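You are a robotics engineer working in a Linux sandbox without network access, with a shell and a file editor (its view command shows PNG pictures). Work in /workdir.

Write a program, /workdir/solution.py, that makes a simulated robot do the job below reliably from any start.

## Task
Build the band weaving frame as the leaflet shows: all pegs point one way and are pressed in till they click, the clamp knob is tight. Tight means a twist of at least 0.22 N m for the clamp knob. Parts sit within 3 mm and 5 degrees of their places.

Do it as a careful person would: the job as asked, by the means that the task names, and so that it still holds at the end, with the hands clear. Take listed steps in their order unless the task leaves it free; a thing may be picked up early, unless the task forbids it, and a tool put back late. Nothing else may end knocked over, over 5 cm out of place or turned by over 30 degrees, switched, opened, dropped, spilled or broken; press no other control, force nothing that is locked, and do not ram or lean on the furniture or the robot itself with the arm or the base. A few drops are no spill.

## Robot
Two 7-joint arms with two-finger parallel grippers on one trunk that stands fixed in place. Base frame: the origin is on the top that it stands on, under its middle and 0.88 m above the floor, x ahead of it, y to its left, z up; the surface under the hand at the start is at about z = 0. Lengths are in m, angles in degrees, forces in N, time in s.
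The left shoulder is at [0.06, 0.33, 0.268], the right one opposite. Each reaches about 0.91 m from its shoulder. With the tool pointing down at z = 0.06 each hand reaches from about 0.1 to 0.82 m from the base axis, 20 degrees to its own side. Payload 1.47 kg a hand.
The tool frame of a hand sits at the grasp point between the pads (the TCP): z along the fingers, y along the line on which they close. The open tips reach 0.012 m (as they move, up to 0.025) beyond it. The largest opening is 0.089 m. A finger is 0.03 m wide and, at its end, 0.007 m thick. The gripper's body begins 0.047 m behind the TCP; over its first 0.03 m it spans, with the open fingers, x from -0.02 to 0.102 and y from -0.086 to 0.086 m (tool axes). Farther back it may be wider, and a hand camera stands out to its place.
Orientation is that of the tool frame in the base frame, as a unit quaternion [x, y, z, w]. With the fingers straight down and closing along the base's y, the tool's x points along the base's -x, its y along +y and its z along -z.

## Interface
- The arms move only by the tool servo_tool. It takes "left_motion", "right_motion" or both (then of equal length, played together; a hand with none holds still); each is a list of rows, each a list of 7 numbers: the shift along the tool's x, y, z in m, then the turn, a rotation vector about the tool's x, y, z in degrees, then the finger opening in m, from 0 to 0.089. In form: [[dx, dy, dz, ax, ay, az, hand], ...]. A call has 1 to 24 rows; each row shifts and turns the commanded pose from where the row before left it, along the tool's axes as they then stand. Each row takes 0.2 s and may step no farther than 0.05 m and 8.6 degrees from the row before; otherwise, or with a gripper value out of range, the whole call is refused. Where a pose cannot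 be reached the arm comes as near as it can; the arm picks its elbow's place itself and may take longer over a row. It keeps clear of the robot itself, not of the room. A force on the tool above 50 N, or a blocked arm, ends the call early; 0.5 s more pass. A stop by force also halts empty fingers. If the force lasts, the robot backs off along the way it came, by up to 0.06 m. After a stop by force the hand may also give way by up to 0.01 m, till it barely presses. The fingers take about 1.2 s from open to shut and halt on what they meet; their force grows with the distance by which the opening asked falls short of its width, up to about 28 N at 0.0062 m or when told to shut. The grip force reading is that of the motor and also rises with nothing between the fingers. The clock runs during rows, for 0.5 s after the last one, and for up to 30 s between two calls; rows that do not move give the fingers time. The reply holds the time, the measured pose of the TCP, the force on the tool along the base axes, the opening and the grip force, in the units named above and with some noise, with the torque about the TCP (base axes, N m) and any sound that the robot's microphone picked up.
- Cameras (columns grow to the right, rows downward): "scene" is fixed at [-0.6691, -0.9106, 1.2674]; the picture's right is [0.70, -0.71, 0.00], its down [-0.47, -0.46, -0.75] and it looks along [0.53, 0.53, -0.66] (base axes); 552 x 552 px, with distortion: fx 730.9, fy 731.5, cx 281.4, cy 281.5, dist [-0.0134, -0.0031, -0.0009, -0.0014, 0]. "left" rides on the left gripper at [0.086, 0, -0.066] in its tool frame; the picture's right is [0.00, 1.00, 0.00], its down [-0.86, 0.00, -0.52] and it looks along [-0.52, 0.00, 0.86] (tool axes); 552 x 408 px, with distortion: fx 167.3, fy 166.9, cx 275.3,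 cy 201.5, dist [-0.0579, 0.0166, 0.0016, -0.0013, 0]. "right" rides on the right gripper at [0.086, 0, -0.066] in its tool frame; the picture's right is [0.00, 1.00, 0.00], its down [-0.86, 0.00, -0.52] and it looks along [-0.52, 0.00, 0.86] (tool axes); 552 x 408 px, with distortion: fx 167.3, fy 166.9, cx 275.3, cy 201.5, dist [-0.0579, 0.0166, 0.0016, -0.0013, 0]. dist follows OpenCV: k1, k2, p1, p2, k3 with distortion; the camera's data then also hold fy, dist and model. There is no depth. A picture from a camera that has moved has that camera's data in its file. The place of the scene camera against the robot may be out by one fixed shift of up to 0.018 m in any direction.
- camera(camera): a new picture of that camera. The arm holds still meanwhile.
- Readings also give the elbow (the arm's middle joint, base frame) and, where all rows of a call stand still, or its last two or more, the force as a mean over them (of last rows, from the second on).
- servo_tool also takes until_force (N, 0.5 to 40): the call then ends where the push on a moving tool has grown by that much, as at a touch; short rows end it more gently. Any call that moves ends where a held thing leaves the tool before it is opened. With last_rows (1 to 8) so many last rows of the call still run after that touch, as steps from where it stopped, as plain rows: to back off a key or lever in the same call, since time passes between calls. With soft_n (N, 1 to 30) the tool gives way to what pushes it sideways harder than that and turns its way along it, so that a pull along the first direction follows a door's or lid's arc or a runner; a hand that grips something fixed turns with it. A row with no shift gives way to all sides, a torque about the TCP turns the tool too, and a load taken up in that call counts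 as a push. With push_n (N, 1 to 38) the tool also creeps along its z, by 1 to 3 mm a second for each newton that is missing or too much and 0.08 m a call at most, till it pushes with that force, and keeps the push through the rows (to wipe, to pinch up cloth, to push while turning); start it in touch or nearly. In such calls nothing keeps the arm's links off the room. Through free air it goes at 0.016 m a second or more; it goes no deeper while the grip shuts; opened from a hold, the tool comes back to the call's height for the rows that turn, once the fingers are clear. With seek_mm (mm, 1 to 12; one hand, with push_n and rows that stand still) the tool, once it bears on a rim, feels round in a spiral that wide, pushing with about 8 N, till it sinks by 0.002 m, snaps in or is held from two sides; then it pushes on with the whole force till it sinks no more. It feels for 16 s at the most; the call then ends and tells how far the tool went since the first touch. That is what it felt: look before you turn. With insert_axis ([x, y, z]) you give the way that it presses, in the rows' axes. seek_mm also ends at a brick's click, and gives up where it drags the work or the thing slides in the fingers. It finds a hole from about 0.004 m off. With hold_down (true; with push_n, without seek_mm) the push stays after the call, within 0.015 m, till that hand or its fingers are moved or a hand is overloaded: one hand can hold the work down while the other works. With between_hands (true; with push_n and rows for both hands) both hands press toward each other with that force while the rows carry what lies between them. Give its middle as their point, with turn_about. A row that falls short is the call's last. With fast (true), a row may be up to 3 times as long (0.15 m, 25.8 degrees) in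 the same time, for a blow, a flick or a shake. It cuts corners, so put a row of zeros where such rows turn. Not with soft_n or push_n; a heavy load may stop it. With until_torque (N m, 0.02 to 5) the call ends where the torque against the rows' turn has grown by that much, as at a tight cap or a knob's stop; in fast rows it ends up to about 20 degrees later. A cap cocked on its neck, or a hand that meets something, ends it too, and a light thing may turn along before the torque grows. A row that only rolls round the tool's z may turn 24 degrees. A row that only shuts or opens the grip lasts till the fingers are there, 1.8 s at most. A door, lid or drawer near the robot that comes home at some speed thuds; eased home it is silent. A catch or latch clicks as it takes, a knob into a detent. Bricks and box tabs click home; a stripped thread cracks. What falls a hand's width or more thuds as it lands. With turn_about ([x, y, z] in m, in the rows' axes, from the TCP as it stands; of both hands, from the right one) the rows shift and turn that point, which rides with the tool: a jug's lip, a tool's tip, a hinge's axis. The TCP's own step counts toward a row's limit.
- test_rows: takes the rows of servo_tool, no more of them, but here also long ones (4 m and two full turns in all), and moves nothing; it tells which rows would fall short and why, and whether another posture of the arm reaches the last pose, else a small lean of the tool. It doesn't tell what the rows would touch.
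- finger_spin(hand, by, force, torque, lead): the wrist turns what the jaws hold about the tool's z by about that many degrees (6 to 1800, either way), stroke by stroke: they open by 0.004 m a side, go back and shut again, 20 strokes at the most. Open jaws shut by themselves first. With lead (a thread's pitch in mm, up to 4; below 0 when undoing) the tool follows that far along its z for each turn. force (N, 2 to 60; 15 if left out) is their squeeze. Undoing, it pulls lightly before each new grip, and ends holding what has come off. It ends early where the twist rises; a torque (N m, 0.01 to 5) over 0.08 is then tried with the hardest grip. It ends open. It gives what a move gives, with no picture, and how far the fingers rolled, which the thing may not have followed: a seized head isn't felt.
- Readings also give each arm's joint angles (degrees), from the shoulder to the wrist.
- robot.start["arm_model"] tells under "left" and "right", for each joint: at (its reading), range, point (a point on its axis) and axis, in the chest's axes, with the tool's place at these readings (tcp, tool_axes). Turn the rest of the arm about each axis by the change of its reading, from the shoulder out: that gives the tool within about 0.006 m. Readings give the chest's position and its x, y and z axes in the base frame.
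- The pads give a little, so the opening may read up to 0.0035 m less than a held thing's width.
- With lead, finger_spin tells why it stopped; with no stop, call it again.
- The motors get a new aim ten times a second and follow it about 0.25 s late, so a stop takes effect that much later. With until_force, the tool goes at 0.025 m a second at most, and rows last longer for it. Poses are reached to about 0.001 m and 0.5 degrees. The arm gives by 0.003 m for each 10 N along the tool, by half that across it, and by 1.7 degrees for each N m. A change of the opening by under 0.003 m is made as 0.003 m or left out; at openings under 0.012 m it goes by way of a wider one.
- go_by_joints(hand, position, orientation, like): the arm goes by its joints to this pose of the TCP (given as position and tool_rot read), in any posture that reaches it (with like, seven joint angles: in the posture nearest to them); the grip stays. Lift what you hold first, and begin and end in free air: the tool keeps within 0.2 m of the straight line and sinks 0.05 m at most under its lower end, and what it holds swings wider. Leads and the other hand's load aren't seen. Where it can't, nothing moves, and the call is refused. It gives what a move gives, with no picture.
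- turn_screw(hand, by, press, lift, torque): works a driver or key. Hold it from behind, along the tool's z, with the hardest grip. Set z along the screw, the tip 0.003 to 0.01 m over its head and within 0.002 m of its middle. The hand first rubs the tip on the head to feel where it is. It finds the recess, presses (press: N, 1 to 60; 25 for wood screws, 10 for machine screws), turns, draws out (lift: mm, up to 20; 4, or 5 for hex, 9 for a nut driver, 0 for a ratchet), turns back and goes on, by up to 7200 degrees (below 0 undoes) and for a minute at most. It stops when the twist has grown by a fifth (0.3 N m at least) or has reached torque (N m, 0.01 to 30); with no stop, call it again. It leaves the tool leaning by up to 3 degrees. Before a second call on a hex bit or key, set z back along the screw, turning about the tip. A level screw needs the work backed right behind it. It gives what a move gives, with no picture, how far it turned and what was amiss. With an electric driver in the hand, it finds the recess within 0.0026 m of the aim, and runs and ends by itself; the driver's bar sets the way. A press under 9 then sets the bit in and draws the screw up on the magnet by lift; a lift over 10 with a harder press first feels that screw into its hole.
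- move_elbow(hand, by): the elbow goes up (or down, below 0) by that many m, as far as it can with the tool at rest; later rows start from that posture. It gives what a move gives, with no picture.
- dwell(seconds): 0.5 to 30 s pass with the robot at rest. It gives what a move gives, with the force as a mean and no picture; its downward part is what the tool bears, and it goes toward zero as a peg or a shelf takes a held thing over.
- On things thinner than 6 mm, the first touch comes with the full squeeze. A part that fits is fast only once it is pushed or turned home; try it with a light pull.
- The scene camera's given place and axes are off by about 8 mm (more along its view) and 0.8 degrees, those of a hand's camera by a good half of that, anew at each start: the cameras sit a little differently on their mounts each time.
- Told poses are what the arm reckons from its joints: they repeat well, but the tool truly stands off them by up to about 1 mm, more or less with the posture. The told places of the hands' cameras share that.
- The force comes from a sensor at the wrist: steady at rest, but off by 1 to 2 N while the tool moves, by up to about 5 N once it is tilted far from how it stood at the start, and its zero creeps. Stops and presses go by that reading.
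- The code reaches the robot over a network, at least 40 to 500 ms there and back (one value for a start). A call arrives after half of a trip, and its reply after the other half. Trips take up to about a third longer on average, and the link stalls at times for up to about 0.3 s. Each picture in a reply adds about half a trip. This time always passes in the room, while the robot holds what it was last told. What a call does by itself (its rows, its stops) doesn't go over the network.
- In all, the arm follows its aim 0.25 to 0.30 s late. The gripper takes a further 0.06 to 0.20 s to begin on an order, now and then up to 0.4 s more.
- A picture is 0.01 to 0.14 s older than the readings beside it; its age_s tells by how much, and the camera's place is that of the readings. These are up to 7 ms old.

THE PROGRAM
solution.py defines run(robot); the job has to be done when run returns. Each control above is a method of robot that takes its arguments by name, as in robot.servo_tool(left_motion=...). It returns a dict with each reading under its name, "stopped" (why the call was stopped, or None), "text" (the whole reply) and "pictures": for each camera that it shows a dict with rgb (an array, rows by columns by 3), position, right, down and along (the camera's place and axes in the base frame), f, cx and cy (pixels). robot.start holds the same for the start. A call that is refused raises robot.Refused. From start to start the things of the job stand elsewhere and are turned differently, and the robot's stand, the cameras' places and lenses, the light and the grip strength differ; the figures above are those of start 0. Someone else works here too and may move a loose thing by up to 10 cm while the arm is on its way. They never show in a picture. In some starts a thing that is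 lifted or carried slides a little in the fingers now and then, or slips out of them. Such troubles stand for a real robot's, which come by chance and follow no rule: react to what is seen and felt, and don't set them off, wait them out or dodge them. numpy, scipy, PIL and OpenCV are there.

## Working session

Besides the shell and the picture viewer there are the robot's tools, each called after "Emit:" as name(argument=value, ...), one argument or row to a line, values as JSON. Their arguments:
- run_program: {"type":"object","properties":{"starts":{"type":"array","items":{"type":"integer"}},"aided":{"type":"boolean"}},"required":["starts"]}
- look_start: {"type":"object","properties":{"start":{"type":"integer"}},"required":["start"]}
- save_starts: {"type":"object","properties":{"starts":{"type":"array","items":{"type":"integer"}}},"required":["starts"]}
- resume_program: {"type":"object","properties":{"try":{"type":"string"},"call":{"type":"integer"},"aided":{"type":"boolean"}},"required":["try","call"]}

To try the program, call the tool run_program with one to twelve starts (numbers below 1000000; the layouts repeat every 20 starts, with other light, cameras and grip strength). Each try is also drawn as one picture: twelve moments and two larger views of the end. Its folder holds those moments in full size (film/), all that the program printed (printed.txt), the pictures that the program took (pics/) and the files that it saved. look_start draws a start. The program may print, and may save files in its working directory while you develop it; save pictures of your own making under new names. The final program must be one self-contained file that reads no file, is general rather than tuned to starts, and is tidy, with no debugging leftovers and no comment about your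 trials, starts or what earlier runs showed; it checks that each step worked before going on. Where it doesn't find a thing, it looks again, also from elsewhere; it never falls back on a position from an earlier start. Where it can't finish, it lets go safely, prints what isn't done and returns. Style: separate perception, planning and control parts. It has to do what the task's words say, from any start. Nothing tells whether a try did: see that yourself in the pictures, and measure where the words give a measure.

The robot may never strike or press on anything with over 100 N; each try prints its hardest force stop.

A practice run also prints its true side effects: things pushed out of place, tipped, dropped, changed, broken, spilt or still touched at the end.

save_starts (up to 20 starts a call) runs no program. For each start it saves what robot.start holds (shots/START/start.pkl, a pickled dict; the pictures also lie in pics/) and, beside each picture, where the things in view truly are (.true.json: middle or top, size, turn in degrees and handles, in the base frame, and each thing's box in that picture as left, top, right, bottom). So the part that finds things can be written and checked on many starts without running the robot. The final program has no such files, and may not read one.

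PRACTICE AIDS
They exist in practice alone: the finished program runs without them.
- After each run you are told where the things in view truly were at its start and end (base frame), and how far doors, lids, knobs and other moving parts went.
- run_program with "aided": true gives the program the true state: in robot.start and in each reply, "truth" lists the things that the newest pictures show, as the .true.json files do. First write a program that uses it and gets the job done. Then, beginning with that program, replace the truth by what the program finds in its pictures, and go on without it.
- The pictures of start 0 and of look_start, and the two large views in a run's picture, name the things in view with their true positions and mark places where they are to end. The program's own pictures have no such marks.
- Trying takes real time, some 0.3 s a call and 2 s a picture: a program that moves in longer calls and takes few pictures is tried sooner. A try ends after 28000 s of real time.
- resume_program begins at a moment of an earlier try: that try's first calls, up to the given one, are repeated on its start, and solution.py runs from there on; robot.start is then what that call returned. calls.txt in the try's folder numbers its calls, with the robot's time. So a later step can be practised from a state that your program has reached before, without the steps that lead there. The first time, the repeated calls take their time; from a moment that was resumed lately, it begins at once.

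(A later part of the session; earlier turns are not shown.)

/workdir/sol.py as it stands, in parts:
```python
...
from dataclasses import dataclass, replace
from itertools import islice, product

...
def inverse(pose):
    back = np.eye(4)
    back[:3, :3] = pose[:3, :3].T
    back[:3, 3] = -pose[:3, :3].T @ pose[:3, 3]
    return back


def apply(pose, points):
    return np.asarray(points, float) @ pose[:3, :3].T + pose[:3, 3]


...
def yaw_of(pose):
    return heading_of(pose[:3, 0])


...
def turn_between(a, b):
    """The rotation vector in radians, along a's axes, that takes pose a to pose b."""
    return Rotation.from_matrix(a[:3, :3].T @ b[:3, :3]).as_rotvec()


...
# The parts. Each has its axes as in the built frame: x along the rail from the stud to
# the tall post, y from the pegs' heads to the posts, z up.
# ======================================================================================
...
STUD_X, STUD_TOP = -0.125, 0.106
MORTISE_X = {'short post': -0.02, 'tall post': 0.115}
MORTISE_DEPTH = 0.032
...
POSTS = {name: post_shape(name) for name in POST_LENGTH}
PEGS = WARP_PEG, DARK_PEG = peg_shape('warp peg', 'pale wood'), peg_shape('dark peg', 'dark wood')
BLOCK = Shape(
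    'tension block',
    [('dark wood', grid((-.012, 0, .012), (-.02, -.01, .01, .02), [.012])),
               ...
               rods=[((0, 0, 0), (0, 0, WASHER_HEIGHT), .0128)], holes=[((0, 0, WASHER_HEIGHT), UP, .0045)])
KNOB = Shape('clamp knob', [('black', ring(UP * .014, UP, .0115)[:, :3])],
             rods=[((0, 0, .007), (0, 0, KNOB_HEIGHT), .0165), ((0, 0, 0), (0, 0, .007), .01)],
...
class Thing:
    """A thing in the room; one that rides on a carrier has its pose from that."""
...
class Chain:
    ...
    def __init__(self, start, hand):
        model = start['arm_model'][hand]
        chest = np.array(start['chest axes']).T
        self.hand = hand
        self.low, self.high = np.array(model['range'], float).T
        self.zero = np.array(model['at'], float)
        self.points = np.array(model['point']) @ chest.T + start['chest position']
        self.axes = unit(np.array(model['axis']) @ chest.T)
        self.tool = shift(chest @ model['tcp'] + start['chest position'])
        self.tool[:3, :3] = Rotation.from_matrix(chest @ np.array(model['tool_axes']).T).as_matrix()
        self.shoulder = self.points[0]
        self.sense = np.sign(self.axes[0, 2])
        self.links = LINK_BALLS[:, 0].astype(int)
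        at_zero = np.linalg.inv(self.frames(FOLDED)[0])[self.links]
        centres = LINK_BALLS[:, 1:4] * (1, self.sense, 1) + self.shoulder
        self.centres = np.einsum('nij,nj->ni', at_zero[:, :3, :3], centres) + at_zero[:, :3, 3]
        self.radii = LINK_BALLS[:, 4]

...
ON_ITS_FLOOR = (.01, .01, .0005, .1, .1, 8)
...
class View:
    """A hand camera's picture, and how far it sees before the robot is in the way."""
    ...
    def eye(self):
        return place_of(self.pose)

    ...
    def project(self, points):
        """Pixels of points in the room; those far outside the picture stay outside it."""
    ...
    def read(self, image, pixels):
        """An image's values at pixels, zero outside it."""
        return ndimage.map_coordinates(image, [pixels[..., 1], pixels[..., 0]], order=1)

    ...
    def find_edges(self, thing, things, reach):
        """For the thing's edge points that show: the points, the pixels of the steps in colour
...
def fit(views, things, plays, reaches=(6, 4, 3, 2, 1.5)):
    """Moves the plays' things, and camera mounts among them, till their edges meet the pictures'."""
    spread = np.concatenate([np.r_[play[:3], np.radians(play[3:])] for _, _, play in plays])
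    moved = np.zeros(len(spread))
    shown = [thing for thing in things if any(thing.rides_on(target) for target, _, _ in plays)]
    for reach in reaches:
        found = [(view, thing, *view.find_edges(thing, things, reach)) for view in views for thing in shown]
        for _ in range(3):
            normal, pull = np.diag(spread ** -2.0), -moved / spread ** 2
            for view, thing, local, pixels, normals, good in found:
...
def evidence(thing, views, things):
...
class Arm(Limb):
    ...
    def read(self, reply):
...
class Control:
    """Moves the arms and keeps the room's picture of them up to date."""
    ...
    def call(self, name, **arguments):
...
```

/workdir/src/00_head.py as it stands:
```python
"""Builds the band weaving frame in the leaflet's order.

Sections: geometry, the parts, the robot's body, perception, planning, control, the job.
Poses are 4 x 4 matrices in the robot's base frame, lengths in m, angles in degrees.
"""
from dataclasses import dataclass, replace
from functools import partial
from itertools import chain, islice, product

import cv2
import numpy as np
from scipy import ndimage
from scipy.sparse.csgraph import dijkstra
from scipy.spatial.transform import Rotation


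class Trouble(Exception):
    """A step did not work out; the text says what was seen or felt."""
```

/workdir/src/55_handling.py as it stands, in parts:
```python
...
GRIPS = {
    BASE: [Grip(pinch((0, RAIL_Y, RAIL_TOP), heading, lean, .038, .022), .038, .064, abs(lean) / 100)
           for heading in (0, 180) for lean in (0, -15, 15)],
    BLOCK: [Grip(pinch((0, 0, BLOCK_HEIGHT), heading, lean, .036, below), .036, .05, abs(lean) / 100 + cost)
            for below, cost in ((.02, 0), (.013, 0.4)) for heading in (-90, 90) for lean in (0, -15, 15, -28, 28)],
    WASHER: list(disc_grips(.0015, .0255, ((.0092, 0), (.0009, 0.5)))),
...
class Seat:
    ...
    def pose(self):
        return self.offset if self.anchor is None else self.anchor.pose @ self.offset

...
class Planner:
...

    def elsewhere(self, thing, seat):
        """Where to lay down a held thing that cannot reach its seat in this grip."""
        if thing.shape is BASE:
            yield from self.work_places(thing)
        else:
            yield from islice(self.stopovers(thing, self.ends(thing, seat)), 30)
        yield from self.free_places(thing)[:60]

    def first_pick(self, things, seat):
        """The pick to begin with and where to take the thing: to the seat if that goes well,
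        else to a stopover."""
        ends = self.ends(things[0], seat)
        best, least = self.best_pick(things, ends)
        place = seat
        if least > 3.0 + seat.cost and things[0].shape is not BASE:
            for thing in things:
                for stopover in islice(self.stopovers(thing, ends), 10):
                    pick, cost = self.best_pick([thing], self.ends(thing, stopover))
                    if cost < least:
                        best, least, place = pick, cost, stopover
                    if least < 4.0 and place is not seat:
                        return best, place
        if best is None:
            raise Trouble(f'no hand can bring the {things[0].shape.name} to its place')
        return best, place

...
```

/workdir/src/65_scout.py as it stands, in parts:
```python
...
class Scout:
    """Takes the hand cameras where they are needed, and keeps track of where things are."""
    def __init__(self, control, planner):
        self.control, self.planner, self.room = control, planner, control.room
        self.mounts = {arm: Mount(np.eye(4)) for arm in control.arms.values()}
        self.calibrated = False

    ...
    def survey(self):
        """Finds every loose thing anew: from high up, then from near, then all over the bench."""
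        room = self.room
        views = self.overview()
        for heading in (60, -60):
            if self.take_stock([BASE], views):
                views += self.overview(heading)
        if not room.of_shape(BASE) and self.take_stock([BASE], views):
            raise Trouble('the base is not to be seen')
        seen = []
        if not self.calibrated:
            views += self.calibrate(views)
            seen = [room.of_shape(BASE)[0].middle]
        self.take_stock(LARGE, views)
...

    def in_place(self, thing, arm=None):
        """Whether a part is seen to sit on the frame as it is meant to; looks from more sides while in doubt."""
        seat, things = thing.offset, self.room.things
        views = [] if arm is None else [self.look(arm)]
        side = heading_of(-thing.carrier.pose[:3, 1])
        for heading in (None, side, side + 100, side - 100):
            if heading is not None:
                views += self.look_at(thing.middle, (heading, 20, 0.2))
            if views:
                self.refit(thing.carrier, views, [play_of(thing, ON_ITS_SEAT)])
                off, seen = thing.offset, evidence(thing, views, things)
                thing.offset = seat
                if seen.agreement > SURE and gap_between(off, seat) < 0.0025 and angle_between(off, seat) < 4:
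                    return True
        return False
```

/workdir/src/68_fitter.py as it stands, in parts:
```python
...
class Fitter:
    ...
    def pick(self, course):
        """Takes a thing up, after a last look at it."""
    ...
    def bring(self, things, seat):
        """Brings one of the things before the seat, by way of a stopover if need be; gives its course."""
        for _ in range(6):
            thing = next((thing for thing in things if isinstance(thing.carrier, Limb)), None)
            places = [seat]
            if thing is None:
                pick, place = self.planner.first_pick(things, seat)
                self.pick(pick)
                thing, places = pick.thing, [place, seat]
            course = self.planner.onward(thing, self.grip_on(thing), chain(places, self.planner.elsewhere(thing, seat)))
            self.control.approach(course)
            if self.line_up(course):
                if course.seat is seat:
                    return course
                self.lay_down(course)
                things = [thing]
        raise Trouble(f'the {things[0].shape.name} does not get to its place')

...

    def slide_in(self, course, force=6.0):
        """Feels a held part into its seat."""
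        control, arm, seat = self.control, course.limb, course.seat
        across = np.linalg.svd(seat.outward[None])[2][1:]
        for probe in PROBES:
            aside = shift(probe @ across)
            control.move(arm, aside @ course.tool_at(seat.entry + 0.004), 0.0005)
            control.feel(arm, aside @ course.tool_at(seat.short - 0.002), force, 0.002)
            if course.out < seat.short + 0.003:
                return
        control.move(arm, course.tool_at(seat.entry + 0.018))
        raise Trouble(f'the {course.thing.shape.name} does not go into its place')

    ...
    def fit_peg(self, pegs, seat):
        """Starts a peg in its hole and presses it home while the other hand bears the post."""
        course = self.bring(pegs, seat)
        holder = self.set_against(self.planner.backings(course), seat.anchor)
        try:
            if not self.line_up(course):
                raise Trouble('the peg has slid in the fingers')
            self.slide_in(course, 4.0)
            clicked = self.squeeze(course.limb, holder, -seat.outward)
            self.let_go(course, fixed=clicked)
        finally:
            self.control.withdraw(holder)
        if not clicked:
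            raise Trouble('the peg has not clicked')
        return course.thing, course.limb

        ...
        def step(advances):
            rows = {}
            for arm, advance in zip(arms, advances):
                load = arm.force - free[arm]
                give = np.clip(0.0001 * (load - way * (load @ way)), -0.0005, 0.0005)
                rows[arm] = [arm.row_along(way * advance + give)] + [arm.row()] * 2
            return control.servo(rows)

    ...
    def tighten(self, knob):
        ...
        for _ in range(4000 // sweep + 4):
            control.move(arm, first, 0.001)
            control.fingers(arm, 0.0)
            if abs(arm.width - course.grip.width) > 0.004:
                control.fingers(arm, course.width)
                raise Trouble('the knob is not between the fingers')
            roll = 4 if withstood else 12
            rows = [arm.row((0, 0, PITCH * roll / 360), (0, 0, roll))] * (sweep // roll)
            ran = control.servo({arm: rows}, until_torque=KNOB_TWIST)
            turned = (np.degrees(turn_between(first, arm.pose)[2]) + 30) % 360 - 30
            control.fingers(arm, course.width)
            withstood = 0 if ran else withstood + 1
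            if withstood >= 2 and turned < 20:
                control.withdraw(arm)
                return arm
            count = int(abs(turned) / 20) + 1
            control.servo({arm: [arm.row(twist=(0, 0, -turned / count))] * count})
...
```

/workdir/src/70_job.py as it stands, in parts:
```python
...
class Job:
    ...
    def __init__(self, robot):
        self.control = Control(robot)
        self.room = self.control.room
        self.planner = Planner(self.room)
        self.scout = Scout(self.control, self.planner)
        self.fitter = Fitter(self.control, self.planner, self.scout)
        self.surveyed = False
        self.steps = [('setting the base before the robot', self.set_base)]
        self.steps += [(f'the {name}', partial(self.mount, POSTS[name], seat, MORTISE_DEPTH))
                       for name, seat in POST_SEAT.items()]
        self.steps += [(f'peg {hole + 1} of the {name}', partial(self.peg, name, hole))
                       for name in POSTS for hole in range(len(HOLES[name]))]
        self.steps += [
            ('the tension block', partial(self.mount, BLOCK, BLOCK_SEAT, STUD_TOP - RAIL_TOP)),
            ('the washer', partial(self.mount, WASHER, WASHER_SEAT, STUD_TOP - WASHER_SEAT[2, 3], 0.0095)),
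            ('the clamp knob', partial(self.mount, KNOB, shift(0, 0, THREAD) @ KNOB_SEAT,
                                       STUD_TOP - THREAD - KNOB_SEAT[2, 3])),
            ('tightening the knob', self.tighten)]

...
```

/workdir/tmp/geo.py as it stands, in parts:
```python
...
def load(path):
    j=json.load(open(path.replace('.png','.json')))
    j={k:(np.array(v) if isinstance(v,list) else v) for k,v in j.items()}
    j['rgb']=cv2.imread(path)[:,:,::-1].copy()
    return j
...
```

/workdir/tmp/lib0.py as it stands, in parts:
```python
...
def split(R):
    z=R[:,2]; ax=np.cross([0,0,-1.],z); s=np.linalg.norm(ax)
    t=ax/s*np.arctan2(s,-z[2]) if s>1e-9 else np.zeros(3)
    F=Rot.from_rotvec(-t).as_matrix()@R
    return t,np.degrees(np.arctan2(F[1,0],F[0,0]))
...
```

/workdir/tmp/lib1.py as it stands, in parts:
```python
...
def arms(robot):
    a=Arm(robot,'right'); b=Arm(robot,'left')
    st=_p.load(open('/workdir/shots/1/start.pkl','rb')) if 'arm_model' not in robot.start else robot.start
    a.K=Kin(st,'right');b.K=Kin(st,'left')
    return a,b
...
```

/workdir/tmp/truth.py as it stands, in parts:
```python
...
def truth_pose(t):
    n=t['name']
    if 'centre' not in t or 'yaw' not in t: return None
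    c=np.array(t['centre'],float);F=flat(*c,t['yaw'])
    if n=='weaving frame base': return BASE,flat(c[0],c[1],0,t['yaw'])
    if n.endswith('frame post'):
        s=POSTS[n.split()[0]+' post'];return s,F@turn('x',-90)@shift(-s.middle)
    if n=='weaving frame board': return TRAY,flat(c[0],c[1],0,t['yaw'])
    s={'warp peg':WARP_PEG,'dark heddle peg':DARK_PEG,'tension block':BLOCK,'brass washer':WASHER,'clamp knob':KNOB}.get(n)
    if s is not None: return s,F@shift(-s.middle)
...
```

```bash
cd /workdir; python3 - <<'EOF'
p='/workdir/src/00_head.py';s=open(p).read()
s=s.replace("import chain, islice","import islice")
open(p,'w').write(s)
p='/workdir/src/55_handling.py';s=open(p).read()
s=s.replace('''    def elsewhere(self, thing, seat):
        """Where to lay down a held thing that cannot reach its seat in this grip."""
        if thing''','''    def places_for(self, thing, planned, seat):
        """Where to take a held thing, in the order of liking."""
        yield from dict.fromkeys((planned, seat))
        if thing''')
open(p,'w').write(s)
p='/workdir/src/68_fitter.py';s=open(p).read()
s=s.replace("            places = [seat]\n","            place = seat\n").replace("thing, places = pick.thing, [place, seat]","thing = pick.thing").replace("chain(places, self.planner.elsewhere(thing, seat))","self.planner.places_for(thing, place, seat)")
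open(p,'w').write(s)
EOF
cat > tmp/dev.py <<'EOF'


# ---------------- development wrapper ----------------
import pickle as _pk, time as _tm, traceback as _tb, os as _os
np.set_printoptions(precision=1, suppress=True, linewidth=200)
RESUME = None
_S = dict(n=0, t=0.0, truth=[], depth=0, pic=0)
_SH = {s.name: s for s in STOCK}
_NAMES = {'base': 'weaving frame base', 'short post': 'short frame post', 'tall post': 'tall frame post', 'warp peg': 'warp peg', 'dark peg': 'dark heddle peg',
          'tension block': 'tension block', 'washer': 'brass washer', 'clamp knob': 'clamp knob', 'tray': 'weaving frame board'}
def _log(*a):
    with open('log.txt', 'a') as f: print(f"{_S['n']:4d} {_S['t']:6.0f} " + '  ' * _S['depth'] + ' '.join(map(str, a)), file=f)
def _err(th):
    c = [t for t in _S['truth'] if t['name'] == _NAMES.get(th.shape.name) and 'centre' in t]
    if not c: return f'{th.shape.name}@{(th.middle*1e3).round().astype(int)}'
    t = min(c, key=lambda t: np.linalg.norm(t['centre'] - th.middle))
    return f"{th.shape.name} err{(th.middle - t['centre']) * 1e3} yaw {yaw_of(th.pose):.1f}/{t.get('yaw')} tilt {t.get('tilt')}"
_call = Control.call
def _c(self, name, **k):
    _S['n'] += 1
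    class R:
        def __getattr__(s, n):
            def f(**kk):
                r = getattr(rb, n)(**kk); _S['t'] = r['time_s']
                if r.get('truth') and n == 'camera': _S['truth'] = r['truth']
                if r['stopped'] and 'as much as was asked' not in r['stopped']: _log('STOP', n, r['stopped'][:150])
                h = [l for l in r['text'].split('\n') if l.startswith('heard')]
                if h: _log(h)
                return r
            return f
    rb = self.robot; self.robot = R()
    try: return _call(self, name, **k)
    except rb.Refused as e: _log('REFUSED', name, str(e)[:260]); raise
    finally: self.robot = rb
Control.call = _c
def _wrap(cls, name, before=None, after=None):
    f = getattr(cls, name)
    def g(self, *a, **k):
        if before: _log(name, before(self, *a, **k))
        _S['depth'] += bool(before); t0 = _tm.process_time()
        try: r = f(self, *a, **k)
        finally: _S['depth'] -= bool(before)
        if after: _log(name, '->', after(self, r, *a, **k), f'[{_tm.process_time() - t0:.1f}s]')
        return r
    setattr(cls, name, g)
def _d(c): return f'{c.limb.hand} c{c.cost:.2f} at{(c.poses[-1][:3,3]*1e3).round().astype(int)} z{c.poses[-1][:3,2].round(2).tolist()} q{c.joints[-1].round().astype(int)}'
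def _gi(c): return GRIPS[c.thing.shape].index(c.grip) if c.grip in GRIPS[c.thing.shape] else -1
_look = Scout.look
def _l(self, arm):
    self._pic = None
    pic = self.control.call('camera', camera=arm.hand)['pictures'][arm.hand]
    v = View(pic, self.mounts[arm], arm, self.room.limbs); v.rgb = pic['rgb']; v.n = _S['n']; _S['view'] = v
    return v
Scout.look = _l
def _draw(tag, room, v=None):
    v = v or _S['view']; things = room.things; sc = 1.5
    im = cv2.resize(v.rgb[:, :, ::-1].copy(), None, fx=sc, fy=sc, interpolation=cv2.INTER_CUBIC)
    for th in things:
        loc, px, n, ok = v.find_edges(th, things, 1.5); uv = v.project(apply(th.pose, loc))
        for u, o in zip(uv, ok): cv2.circle(im, tuple(np.round(((u + .5) * sc - .5) * 8).astype(int)), 8, (255, 0, 0) if o else (0, 0, 255), -1, cv2.LINE_AA, 3)
    cv2.imwrite(f'o{v.n:04d}_{tag}.jpg', im)
def _ev(th, room):
    e = evidence(th, [_S['view']], room.things); return f'ev{e.found}/{e.sought},{e.colour:.2f}'
_wrap(Scout, 'survey', lambda s: '', lambda s, r: '\n' + '\n'.join(' ' * 16 + _err(t) for t in s.room.things))
_wrap(Scout, 'take_stock', None, lambda s, r, *a, **k: f'missing {[x.name for x in r]} views {len(a[1])}')
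def _sight(s, r, c):
    _draw('sight', s.room); d = c.thing.offset @ c.grip.pose
    return f'{_err(c.thing)} {_ev(c.thing, s.room)} slid{(c.thing.middle - apply(c.limb.pose @ inverse(c.grip.pose), c.thing.shape.middle)) * 1e3} {np.degrees(turn_between(np.eye(4), d))}' + (f' | {_err(c.seat.anchor)} {_ev(c.seat.anchor, s.room)}' if c.seat.anchor else '')
_wrap(Scout, 'sight', None, _sight)
def _conf(s, r, th, views, sp):
    if sp is ON_ITS_FLOOR and len(views) == 1 and s.calibrated: _draw('pick', s.room); _log('confirm', r, _err(th), _ev(th, s.room))
_cf = Scout.confirm
def _confirm(self, *a):
    r = _cf(self, *a); _conf(self, r, *a); return r
Scout.confirm = _confirm
def _inp(s, r, th, arm=None): _draw('check', s.room); return f'{r} {_err(th)} {_ev(th, s.room)}'
_wrap(Scout, 'in_place', None, _inp)
_wrap(Planner, 'first_pick', None, lambda s, r, t, seat: f'g{_gi(r[0])} {_d(r[0])} ' + ('' if r[1] is seat else f'via {r[1].pose[:2,3]*1e3}'))
_wrap(Planner, 'onward', None, lambda s, r, *a: _d(r))
_wrap(Planner, 'strokes', None, lambda s, r, *a: f'{r[1]} {_d(r[0])}')
_wrap(Fitter, 'set_against', lambda s, cs, p: f'{len(cs)} {_d(cs[0]) if cs else None}')
_wrap(Fitter, 'slide_in', lambda s, c, *a: '', lambda s, r, c, *a: f'out {c.out*1e3:.1f} F{c.limb.force}')
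_wrap(Control, 'feel', None, lambda s, r, arm, goal, *a: f'{arm.hand} left{(goal[:3,3]-arm.pose[:3,3])*1e3} F{arm.force}')
_wrap(Fitter, 'squeeze', lambda s, *a: '', lambda s, r, p, h, w: f'{r} F{p.force} {h.force}')
_sv = Control.servo
def _servo(self, m, **o):
    r = _sv(self, m, **o)
    if len(m) == 2 and VERBOSE: _log(' | '.join(f'{a.pose[:3,3]*1e3} F{a.force}' for a in m))
    if 'until_torque' in o:
        a = next(iter(m)); _log('turn', r, f'{a.pose[:3,3]*1e3} F{a.force} M{a.torque.round(2).tolist()} q{a.joints.round().astype(int)}')
    return r
Control.servo = _servo
VERBOSE = False
def _dump(job):
    room = job.room; al = room.things + room.lost
    ref = lambda c: None if c is None else c.hand if isinstance(c, Limb) else al.index(c)
    _pk.dump(dict(n=_S['n'], start={k: v for k, v in job.start.items() if k in ('arm_model', 'chest axes', 'chest position')}, things=[(t.shape.name, t.offset, ref(t.carrier)) for t in al], nlost=len(room.lost),
                  mounts={a.hand: m.offset for a, m in job.scout.mounts.items()}, heights=room.clutter.heights, near=room.clutter.near, steps=len(job.steps),
                  opening={h: a.opening for h, a in job.control.arms.items()}, surveyed=job.surveyed, calibrated=job.scout.calibrated), open(f"s{_S['n']:04d}.pkl", 'wb'))
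_att = Job.attempt
def _attempt(self, name, step):
    def st():
        _log('=== STEP', name); _dump(self)
        try: step()
        except Trouble as e: _log('TROUBLE', e); raise
    return _att(self, name, st)
Job.attempt = _attempt
def run(robot):
    t0 = _tm.time()
    if RESUME:
        d = _pk.load(open(RESUME, 'rb')); robot.start.update(d['start']); _S['n'] = d['n']
    job = Job(robot); job.start = robot.start
    if RESUME:
        al = [Thing(_SH[n], o) for n, o, c in d['things']]
        for t, (n, o, c) in zip(al, d['things']): t.carrier = None if c is None else job.control.arms[c] if isinstance(c, str) else al[c]
        k = len(al) - d['nlost']; job.room.things, job.room.lost = al[:k], al[k:]
        for a, m in job.scout.mounts.items(): m.offset = d['mounts'][a.hand]; a.opening = d['opening'][a.hand]
        job.room.clutter.heights, job.room.clutter.near = d['heights'], d['near']
        job.steps = job.steps[-d['steps']:]; job.surveyed = d['surveyed']; job.scout.calibrated = d['calibrated']
    if STOP_AFTER: job.steps = job.steps[:STOP_AFTER]
    try: job.run()
    except Exception: print(_tb.format_exc()[-1200:])
    print(f"calls {_S['n']} real {_tm.time() - t0:.0f}s cpu {_tm.process_time():.0f}s")
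STOP_AFTER = 0
EOF
cat > dev.sh <<'EOF'
#!/bin/bash
# usage: dev.sh [python lines appended]
cd /workdir; cat src/[0-9]*.py > sol.py; cat sol.py tmp/dev.py > solution.py; for l in "$@"; do echo "$l" >> solution.py; done; python3 -c "import solution" && python3 -m pyflakes sol.py 2>/dev/null
EOF
chmod +x dev.sh; ./dev.sh STOP_AFTER=4 VERBOSE=True
```

```text
(no output)
```

Emit:
run_program(
  starts=[1],
  aided=true,
)

```text
start 1: the program ran to its end; ended at 11 s after 7 calls; force stops 0; side effects: none; picture: runs/023_start1/film.png
truly, at the start (base frame, m): weaving frame base middle [0.28, -0.025, 0.053], turned 82.0 degrees; short frame post middle [0.208, -0.236, 0.01], turned -83.0 degrees; tall frame post middle [0.275, -0.324, 0.01], turned -81.0 degrees; tension block middle [0.314, 0.216, 0.031], turned -89.0 degrees; brass washer middle [0.2, 0.274, 0.019], turned -89.0 degrees; warp peg middle [0.209, 0.425, 0.024], turned -89.0 degrees; dark heddle peg middle [0.209, 0.379, 0.024], turned -89.0 degrees; warp peg middle [0.21, 0.333, 0.024], turned -89.0 degrees; warp peg middle [0.329, 0.427, 0.024], turned -89.0 degrees; warp peg middle [0.329, 0.381, 0.024], turned -89.0 degrees; warp peg middle [0.33, 0.335, 0.024], turned -89.0 degrees; warp peg middle [0.331, 0.289, 0.024], turned -89.0 degrees; clamp knob middle [0.201, 0.204, 0.018], turned -89.0 degrees; weaving frame leaflet middle [0.53, 0.045, 0.133], turned -90.0 degrees; stapler arm middle [0.252, 0.497, 0.041], turned to -0.0 degrees (shut 0.0, open 9.0); mount board card middle [0.45, 0.42, 0.002], turned -90.0 degrees
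truly, at the end (base frame, m): weaving frame base middle [0.28, -0.025, 0.053], turned 82.0 degrees; short frame post middle [0.208, -0.236, 0.01], turned -83.0 degrees; tall frame post middle [0.275, -0.324, 0.01], turned -81.0 degrees; tension block middle [0.314, 0.216, 0.031], turned -89.0 degrees; brass washer middle [0.2, 0.274, 0.019], turned -89.0 degrees; warp peg middle [0.209, 0.425, 0.024], turned -89.0 degrees; dark heddle peg middle [0.209, 0.379, 0.024], turned -89.0 degrees; warp peg middle [0.21, 0.333, 0.024], turned -89.0 degrees; warp peg middle [0.329, 0.427, 0.024], turned -89.0 degrees; warp peg middle [0.329, 0.381, 0.024], turned -89.0 degrees; warp peg middle [0.33, 0.335, 0.024], turned -89.0 degrees; warp peg middle [0.331, 0.289, 0.024], turned -89.0 degrees; clamp knob middle [0.201, 0.204, 0.018], turned -89.0 degrees; kitchen scale middle [0.3, -0.47, 0.009], turned -90.0 degrees; stapler arm middle [0.252, 0.497, 0.041], turned to -0.0 degrees (shut 0.0, open 9.0); kitchen scale tare button middle [0.214, -0.525, 0.019], slid to -0.0 (shut 0.0, open 0.002)
truly, parts that move: stapler arm turns from 0 (shut) to 9 (open) degrees: -0 at the start, -0 to -0 on the way, -0 at the end; gummed tape dispenser lever turns from 0 (shut) to 65 (open) degrees: -0 at the start, -0 to -0 on the way, -0 at the end; kitchen scale tare button slides from 0 (shut) to 2 (open) mm: -0 at the start, -0 to -0 on the way, -0 at the end
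   return _att(self, name, st)
  File "solution.py", line 2085, in attempt
    self.scout.survey()
    ~~~~~~~~~~~~~~~~~^^
  File "solution.py", line 2156, in g
    try: r = f(self, *a, **k)
             ~^^^^^^^^^^^^^^^
  File "solution.py", line 1642, in survey
    views = self.overview()
  File "solution.py", line 1618, in overview
    views = [view for y in (-0.36, -0.05) for view in self.look_at((0.27, y, 0), (heading, -11, 0.43))]
                                                      ~~~~~~~~~~~~^^^^^^^^^^^^^^^^^^^^^^^^^^^^^^^^^^^^
  File "solution.py", line 1615, in look_at
    return [self.look(course.limb)]
            ~~~~~~~~~^^^^^^^^^^^^^
  File "solution.py", line 2166, in _l
    pic = self.control.call('camera', camera=arm.hand)['pictures'][arm.hand]
          ~~~~~~~~~~~~~~~~~^^^^^^^^^^^^^^^^^^^^^^^^^^^
  File "solution.py", line 2147, in _c
    try: return _call(self, name, **k)
                ~~~~~^^^^^^^^^^^^^^^^^
  File "solution.py", line 1466, in call
    reply = getattr(self.robot, name)(**arguments)
  File "solution.py", line 2139, in f
    r = getattr(rb, n)(**kk); _S['t'] = r['time_s']
                                        ~^^^^^^^^^^
KeyError: 'time_s'

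calls 7 real 12s cpu 1s
```

```bash
cd /workdir && ls && wc -l src/*.py && cat build.sh dev.sh && cat tmp/dev.py
```

```text
build.sh
dev.sh
pics
runs
shots
sol.py
solution.py
src
start0
tmp
    18 src/00_head.py
   115 src/10_geometry.py
   215 src/20_parts.py
   159 src/30_body.py
   389 src/40_perception.py
   261 src/50_planning.py
   260 src/55_handling.py
   158 src/60_control.py
   195 src/65_scout.py
   225 src/68_fitter.py
   120 src/70_job.py
  2115 total
#!/bin/bash
cd /workdir; cat src/[0-9]*.py > sol.py; cp sol.py solution.py
#!/bin/bash
# usage: dev.sh [python lines appended]
cd /workdir; cat src/[0-9]*.py > sol.py; cat sol.py tmp/dev.py > solution.py; for l in "$@"; do echo "$l" >> solution.py; done; python3 -c "import solution" && python3 -m pyflakes sol.py 2>/dev/null


# ---------------- development wrapper ----------------
import pickle as _pk, time as _tm, traceback as _tb, os as _os
np.set_printoptions(precision=1, suppress=True, linewidth=200)
RESUME = None
_S = dict(n=0, t=0.0, truth=[], depth=0, pic=0)
_SH = {s.name: s for s in STOCK}
_NAMES = {'base': 'weaving frame base', 'short post': 'short frame post', 'tall post': 'tall frame post', 'warp peg': 'warp peg', 'dark peg': 'dark heddle peg',
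          'tension block': 'tension block', 'washer': 'brass washer', 'clamp knob': 'clamp knob', 'tray': 'weaving frame board'}
def _log(*a):
    with open('log.txt', 'a') as f: print(f"{_S['n']:4d} {_S['t']:6.0f} " + '  ' * _S['depth'] + ' '.join(map(str, a)), file=f)
def _err(th):
    c = [t for t in _S['truth'] if t['name'] == _NAMES.get(th.shape.name) and 'centre' in t]
    if not c: return f'{th.shape.name}@{(th.middle*1e3).round().astype(int)}'
    t = min(c, key=lambda t: np.linalg.norm(t['centre'] - th.middle))
    return f"{th.shape.name} err{(th.middle - t['centre']) * 1e3} yaw {yaw_of(th.pose):.1f}/{t.get('yaw')} tilt {t.get('tilt')}"
_call = Control.call
def _c(self, name, **k):
    _S['n'] += 1
    class R:
        def __getattr__(s, n):
            def f(**kk):
                r = getattr(rb, n)(**kk); _S['t'] = r['time_s']
                if r.get('truth') and n == 'camera': _S['truth'] = r['truth']
                if r['stopped'] and 'as much as was asked' not in r['stopped']: _log('STOP', n, r['stopped'][:150])
                h = [l for l in r['text'].split('\n') if l.startswith('heard')]
                if h: _log(h)
                return r
            return f
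    rb = self.robot; self.robot = R()
    try: return _call(self, name, **k)
    except rb.Refused as e: _log('REFUSED', name, str(e)[:260]); raise
    finally: self.robot = rb
Control.call = _c
def _wrap(cls, name, before=None, after=None):
    f = getattr(cls, name)
    def g(self, *a, **k):
        if before: _log(name, before(self, *a, **k))
        _S['depth'] += bool(before); t0 = _tm.process_time()
        try: r = f(self, *a, **k)
        finally: _S['depth'] -= bool(before)
        if after: _log(name, '->', after(self, r, *a, **k), f'[{_tm.process_time() - t0:.1f}s]')
        return r
    setattr(cls, name, g)
def _d(c): return f'{c.limb.hand} c{c.cost:.2f} at{(c.poses[-1][:3,3]*1e3).round().astype(int)} z{c.poses[-1][:3,2].round(2).tolist()} q{c.joints[-1].round().astype(int)}'
def _gi(c): return GRIPS[c.thing.shape].index(c.grip) if c.grip in GRIPS[c.thing.shape] else -1
_look = Scout.look
def _l(self, arm):
    self._pic = None
    pic = self.control.call('camera', camera=arm.hand)['pictures'][arm.hand]
    v = View(pic, self.mounts[arm], arm, self.room.limbs); v.rgb = pic['rgb']; v.n = _S['n']; _S['view'] = v
    return v
Scout.look = _l
def _draw(tag, room, v=None):
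    v = v or _S['view']; things = room.things; sc = 1.5
    im = cv2.resize(v.rgb[:, :, ::-1].copy(), None, fx=sc, fy=sc, interpolation=cv2.INTER_CUBIC)
    for th in things:
        loc, px, n, ok = v.find_edges(th, things, 1.5); uv = v.project(apply(th.pose, loc))
        for u, o in zip(uv, ok): cv2.circle(im, tuple(np.round(((u + .5) * sc - .5) * 8).astype(int)), 8, (255, 0, 0) if o else (0, 0, 255), -1, cv2.LINE_AA, 3)
    cv2.imwrite(f'o{v.n:04d}_{tag}.jpg', im)
def _ev(th, room):
    e = evidence(th, [_S['view']], room.things); return f'ev{e.found}/{e.sought},{e.colour:.2f}'
_wrap(Scout, 'survey', lambda s: '', lambda s, r: '\n' + '\n'.join(' ' * 16 + _err(t) for t in s.room.things))
_wrap(Scout, 'take_stock', None, lambda s, r, *a, **k: f'missing {[x.name for x in r]} views {len(a[1])}')
def _sight(s, r, c):
    _draw('sight', s.room); d = c.thing.offset @ c.grip.pose
    return f'{_err(c.thing)} {_ev(c.thing, s.room)} slid{(c.thing.middle - apply(c.limb.pose @ inverse(c.grip.pose), c.thing.shape.middle)) * 1e3} {np.degrees(turn_between(np.eye(4), d))}' + (f' | {_err(c.seat.anchor)} {_ev(c.seat.anchor, s.room)}' if c.seat.anchor else '')
_wrap(Scout, 'sight', None, _sight)
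def _conf(s, r, th, views, sp):
    if sp is ON_ITS_FLOOR and len(views) == 1 and s.calibrated: _draw('pick', s.room); _log('confirm', r, _err(th), _ev(th, s.room))
_cf = Scout.confirm
def _confirm(self, *a):
    r = _cf(self, *a); _conf(self, r, *a); return r
Scout.confirm = _confirm
def _inp(s, r, th, arm=None): _draw('check', s.room); return f'{r} {_err(th)} {_ev(th, s.room)}'
_wrap(Scout, 'in_place', None, _inp)
_wrap(Planner, 'first_pick', None, lambda s, r, t, seat: f'g{_gi(r[0])} {_d(r[0])} ' + ('' if r[1] is seat else f'via {r[1].pose[:2,3]*1e3}'))
_wrap(Planner, 'onward', None, lambda s, r, *a: _d(r))
_wrap(Planner, 'strokes', None, lambda s, r, *a: f'{r[1]} {_d(r[0])}')
_wrap(Fitter, 'set_against', lambda s, cs, p: f'{len(cs)} {_d(cs[0]) if cs else None}')
_wrap(Fitter, 'slide_in', lambda s, c, *a: '', lambda s, r, c, *a: f'out {c.out*1e3:.1f} F{c.limb.force}')
_wrap(Control, 'feel', None, lambda s, r, arm, goal, *a: f'{arm.hand} left{(goal[:3,3]-arm.pose[:3,3])*1e3} F{arm.force}')
_wrap(Fitter, 'squeeze', lambda s, *a: '', lambda s, r, p, h, w: f'{r} F{p.force} {h.force}')
_sv = Control.servo
def _servo(self, m, **o):
    r = _sv(self, m, **o)
    if len(m) == 2 and VERBOSE: _log(' | '.join(f'{a.pose[:3,3]*1e3} F{a.force}' for a in m))
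    if 'until_torque' in o:
        a = next(iter(m)); _log('turn', r, f'{a.pose[:3,3]*1e3} F{a.force} M{a.torque.round(2).tolist()} q{a.joints.round().astype(int)}')
    return r
Control.servo = _servo
VERBOSE = False
def _dump(job):
    room = job.room; al = room.things + room.lost
    ref = lambda c: None if c is None else c.hand if isinstance(c, Limb) else al.index(c)
    _pk.dump(dict(n=_S['n'], start={k: v for k, v in job.start.items() if k in ('arm_model', 'chest axes', 'chest position')}, things=[(t.shape.name, t.offset, ref(t.carrier)) for t in al], nlost=len(room.lost),
                  mounts={a.hand: m.offset for a, m in job.scout.mounts.items()}, heights=room.clutter.heights, near=room.clutter.near, steps=len(job.steps),
                  opening={h: a.opening for h, a in job.control.arms.items()}, surveyed=job.surveyed, calibrated=job.scout.calibrated), open(f"s{_S['n']:04d}.pkl", 'wb'))
_att = Job.attempt
def _attempt(self, name, step):
    def st():
        _log('=== STEP', name); _dump(self)
        try: step()
        except Trouble as e: _log('TROUBLE', e); raise
    return _att(self, name, st)
Job.attempt = _attempt
def run(robot):
    t0 = _tm.time()
    if RESUME:
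        d = _pk.load(open(RESUME, 'rb')); robot.start.update(d['start']); _S['n'] = d['n']
    job = Job(robot); job.start = robot.start
    if RESUME:
        al = [Thing(_SH[n], o) for n, o, c in d['things']]
        for t, (n, o, c) in zip(al, d['things']): t.carrier = None if c is None else job.control.arms[c] if isinstance(c, str) else al[c]
        k = len(al) - d['nlost']; job.room.things, job.room.lost = al[:k], al[k:]
        for a, m in job.scout.mounts.items(): m.offset = d['mounts'][a.hand]; a.opening = d['opening'][a.hand]
        job.room.clutter.heights, job.room.clutter.near = d['heights'], d['near']
        job.steps = job.steps[-d['steps']:]; job.surveyed = d['surveyed']; job.scout.calibrated = d['calibrated']
    if STOP_AFTER: job.steps = job.steps[:STOP_AFTER]
    try: job.run()
    except Exception: print(_tb.format_exc()[-1200:])
    print(f"calls {_S['n']} real {_tm.time() - t0:.0f}s cpu {_tm.process_time():.0f}s")
STOP_AFTER = 0
```

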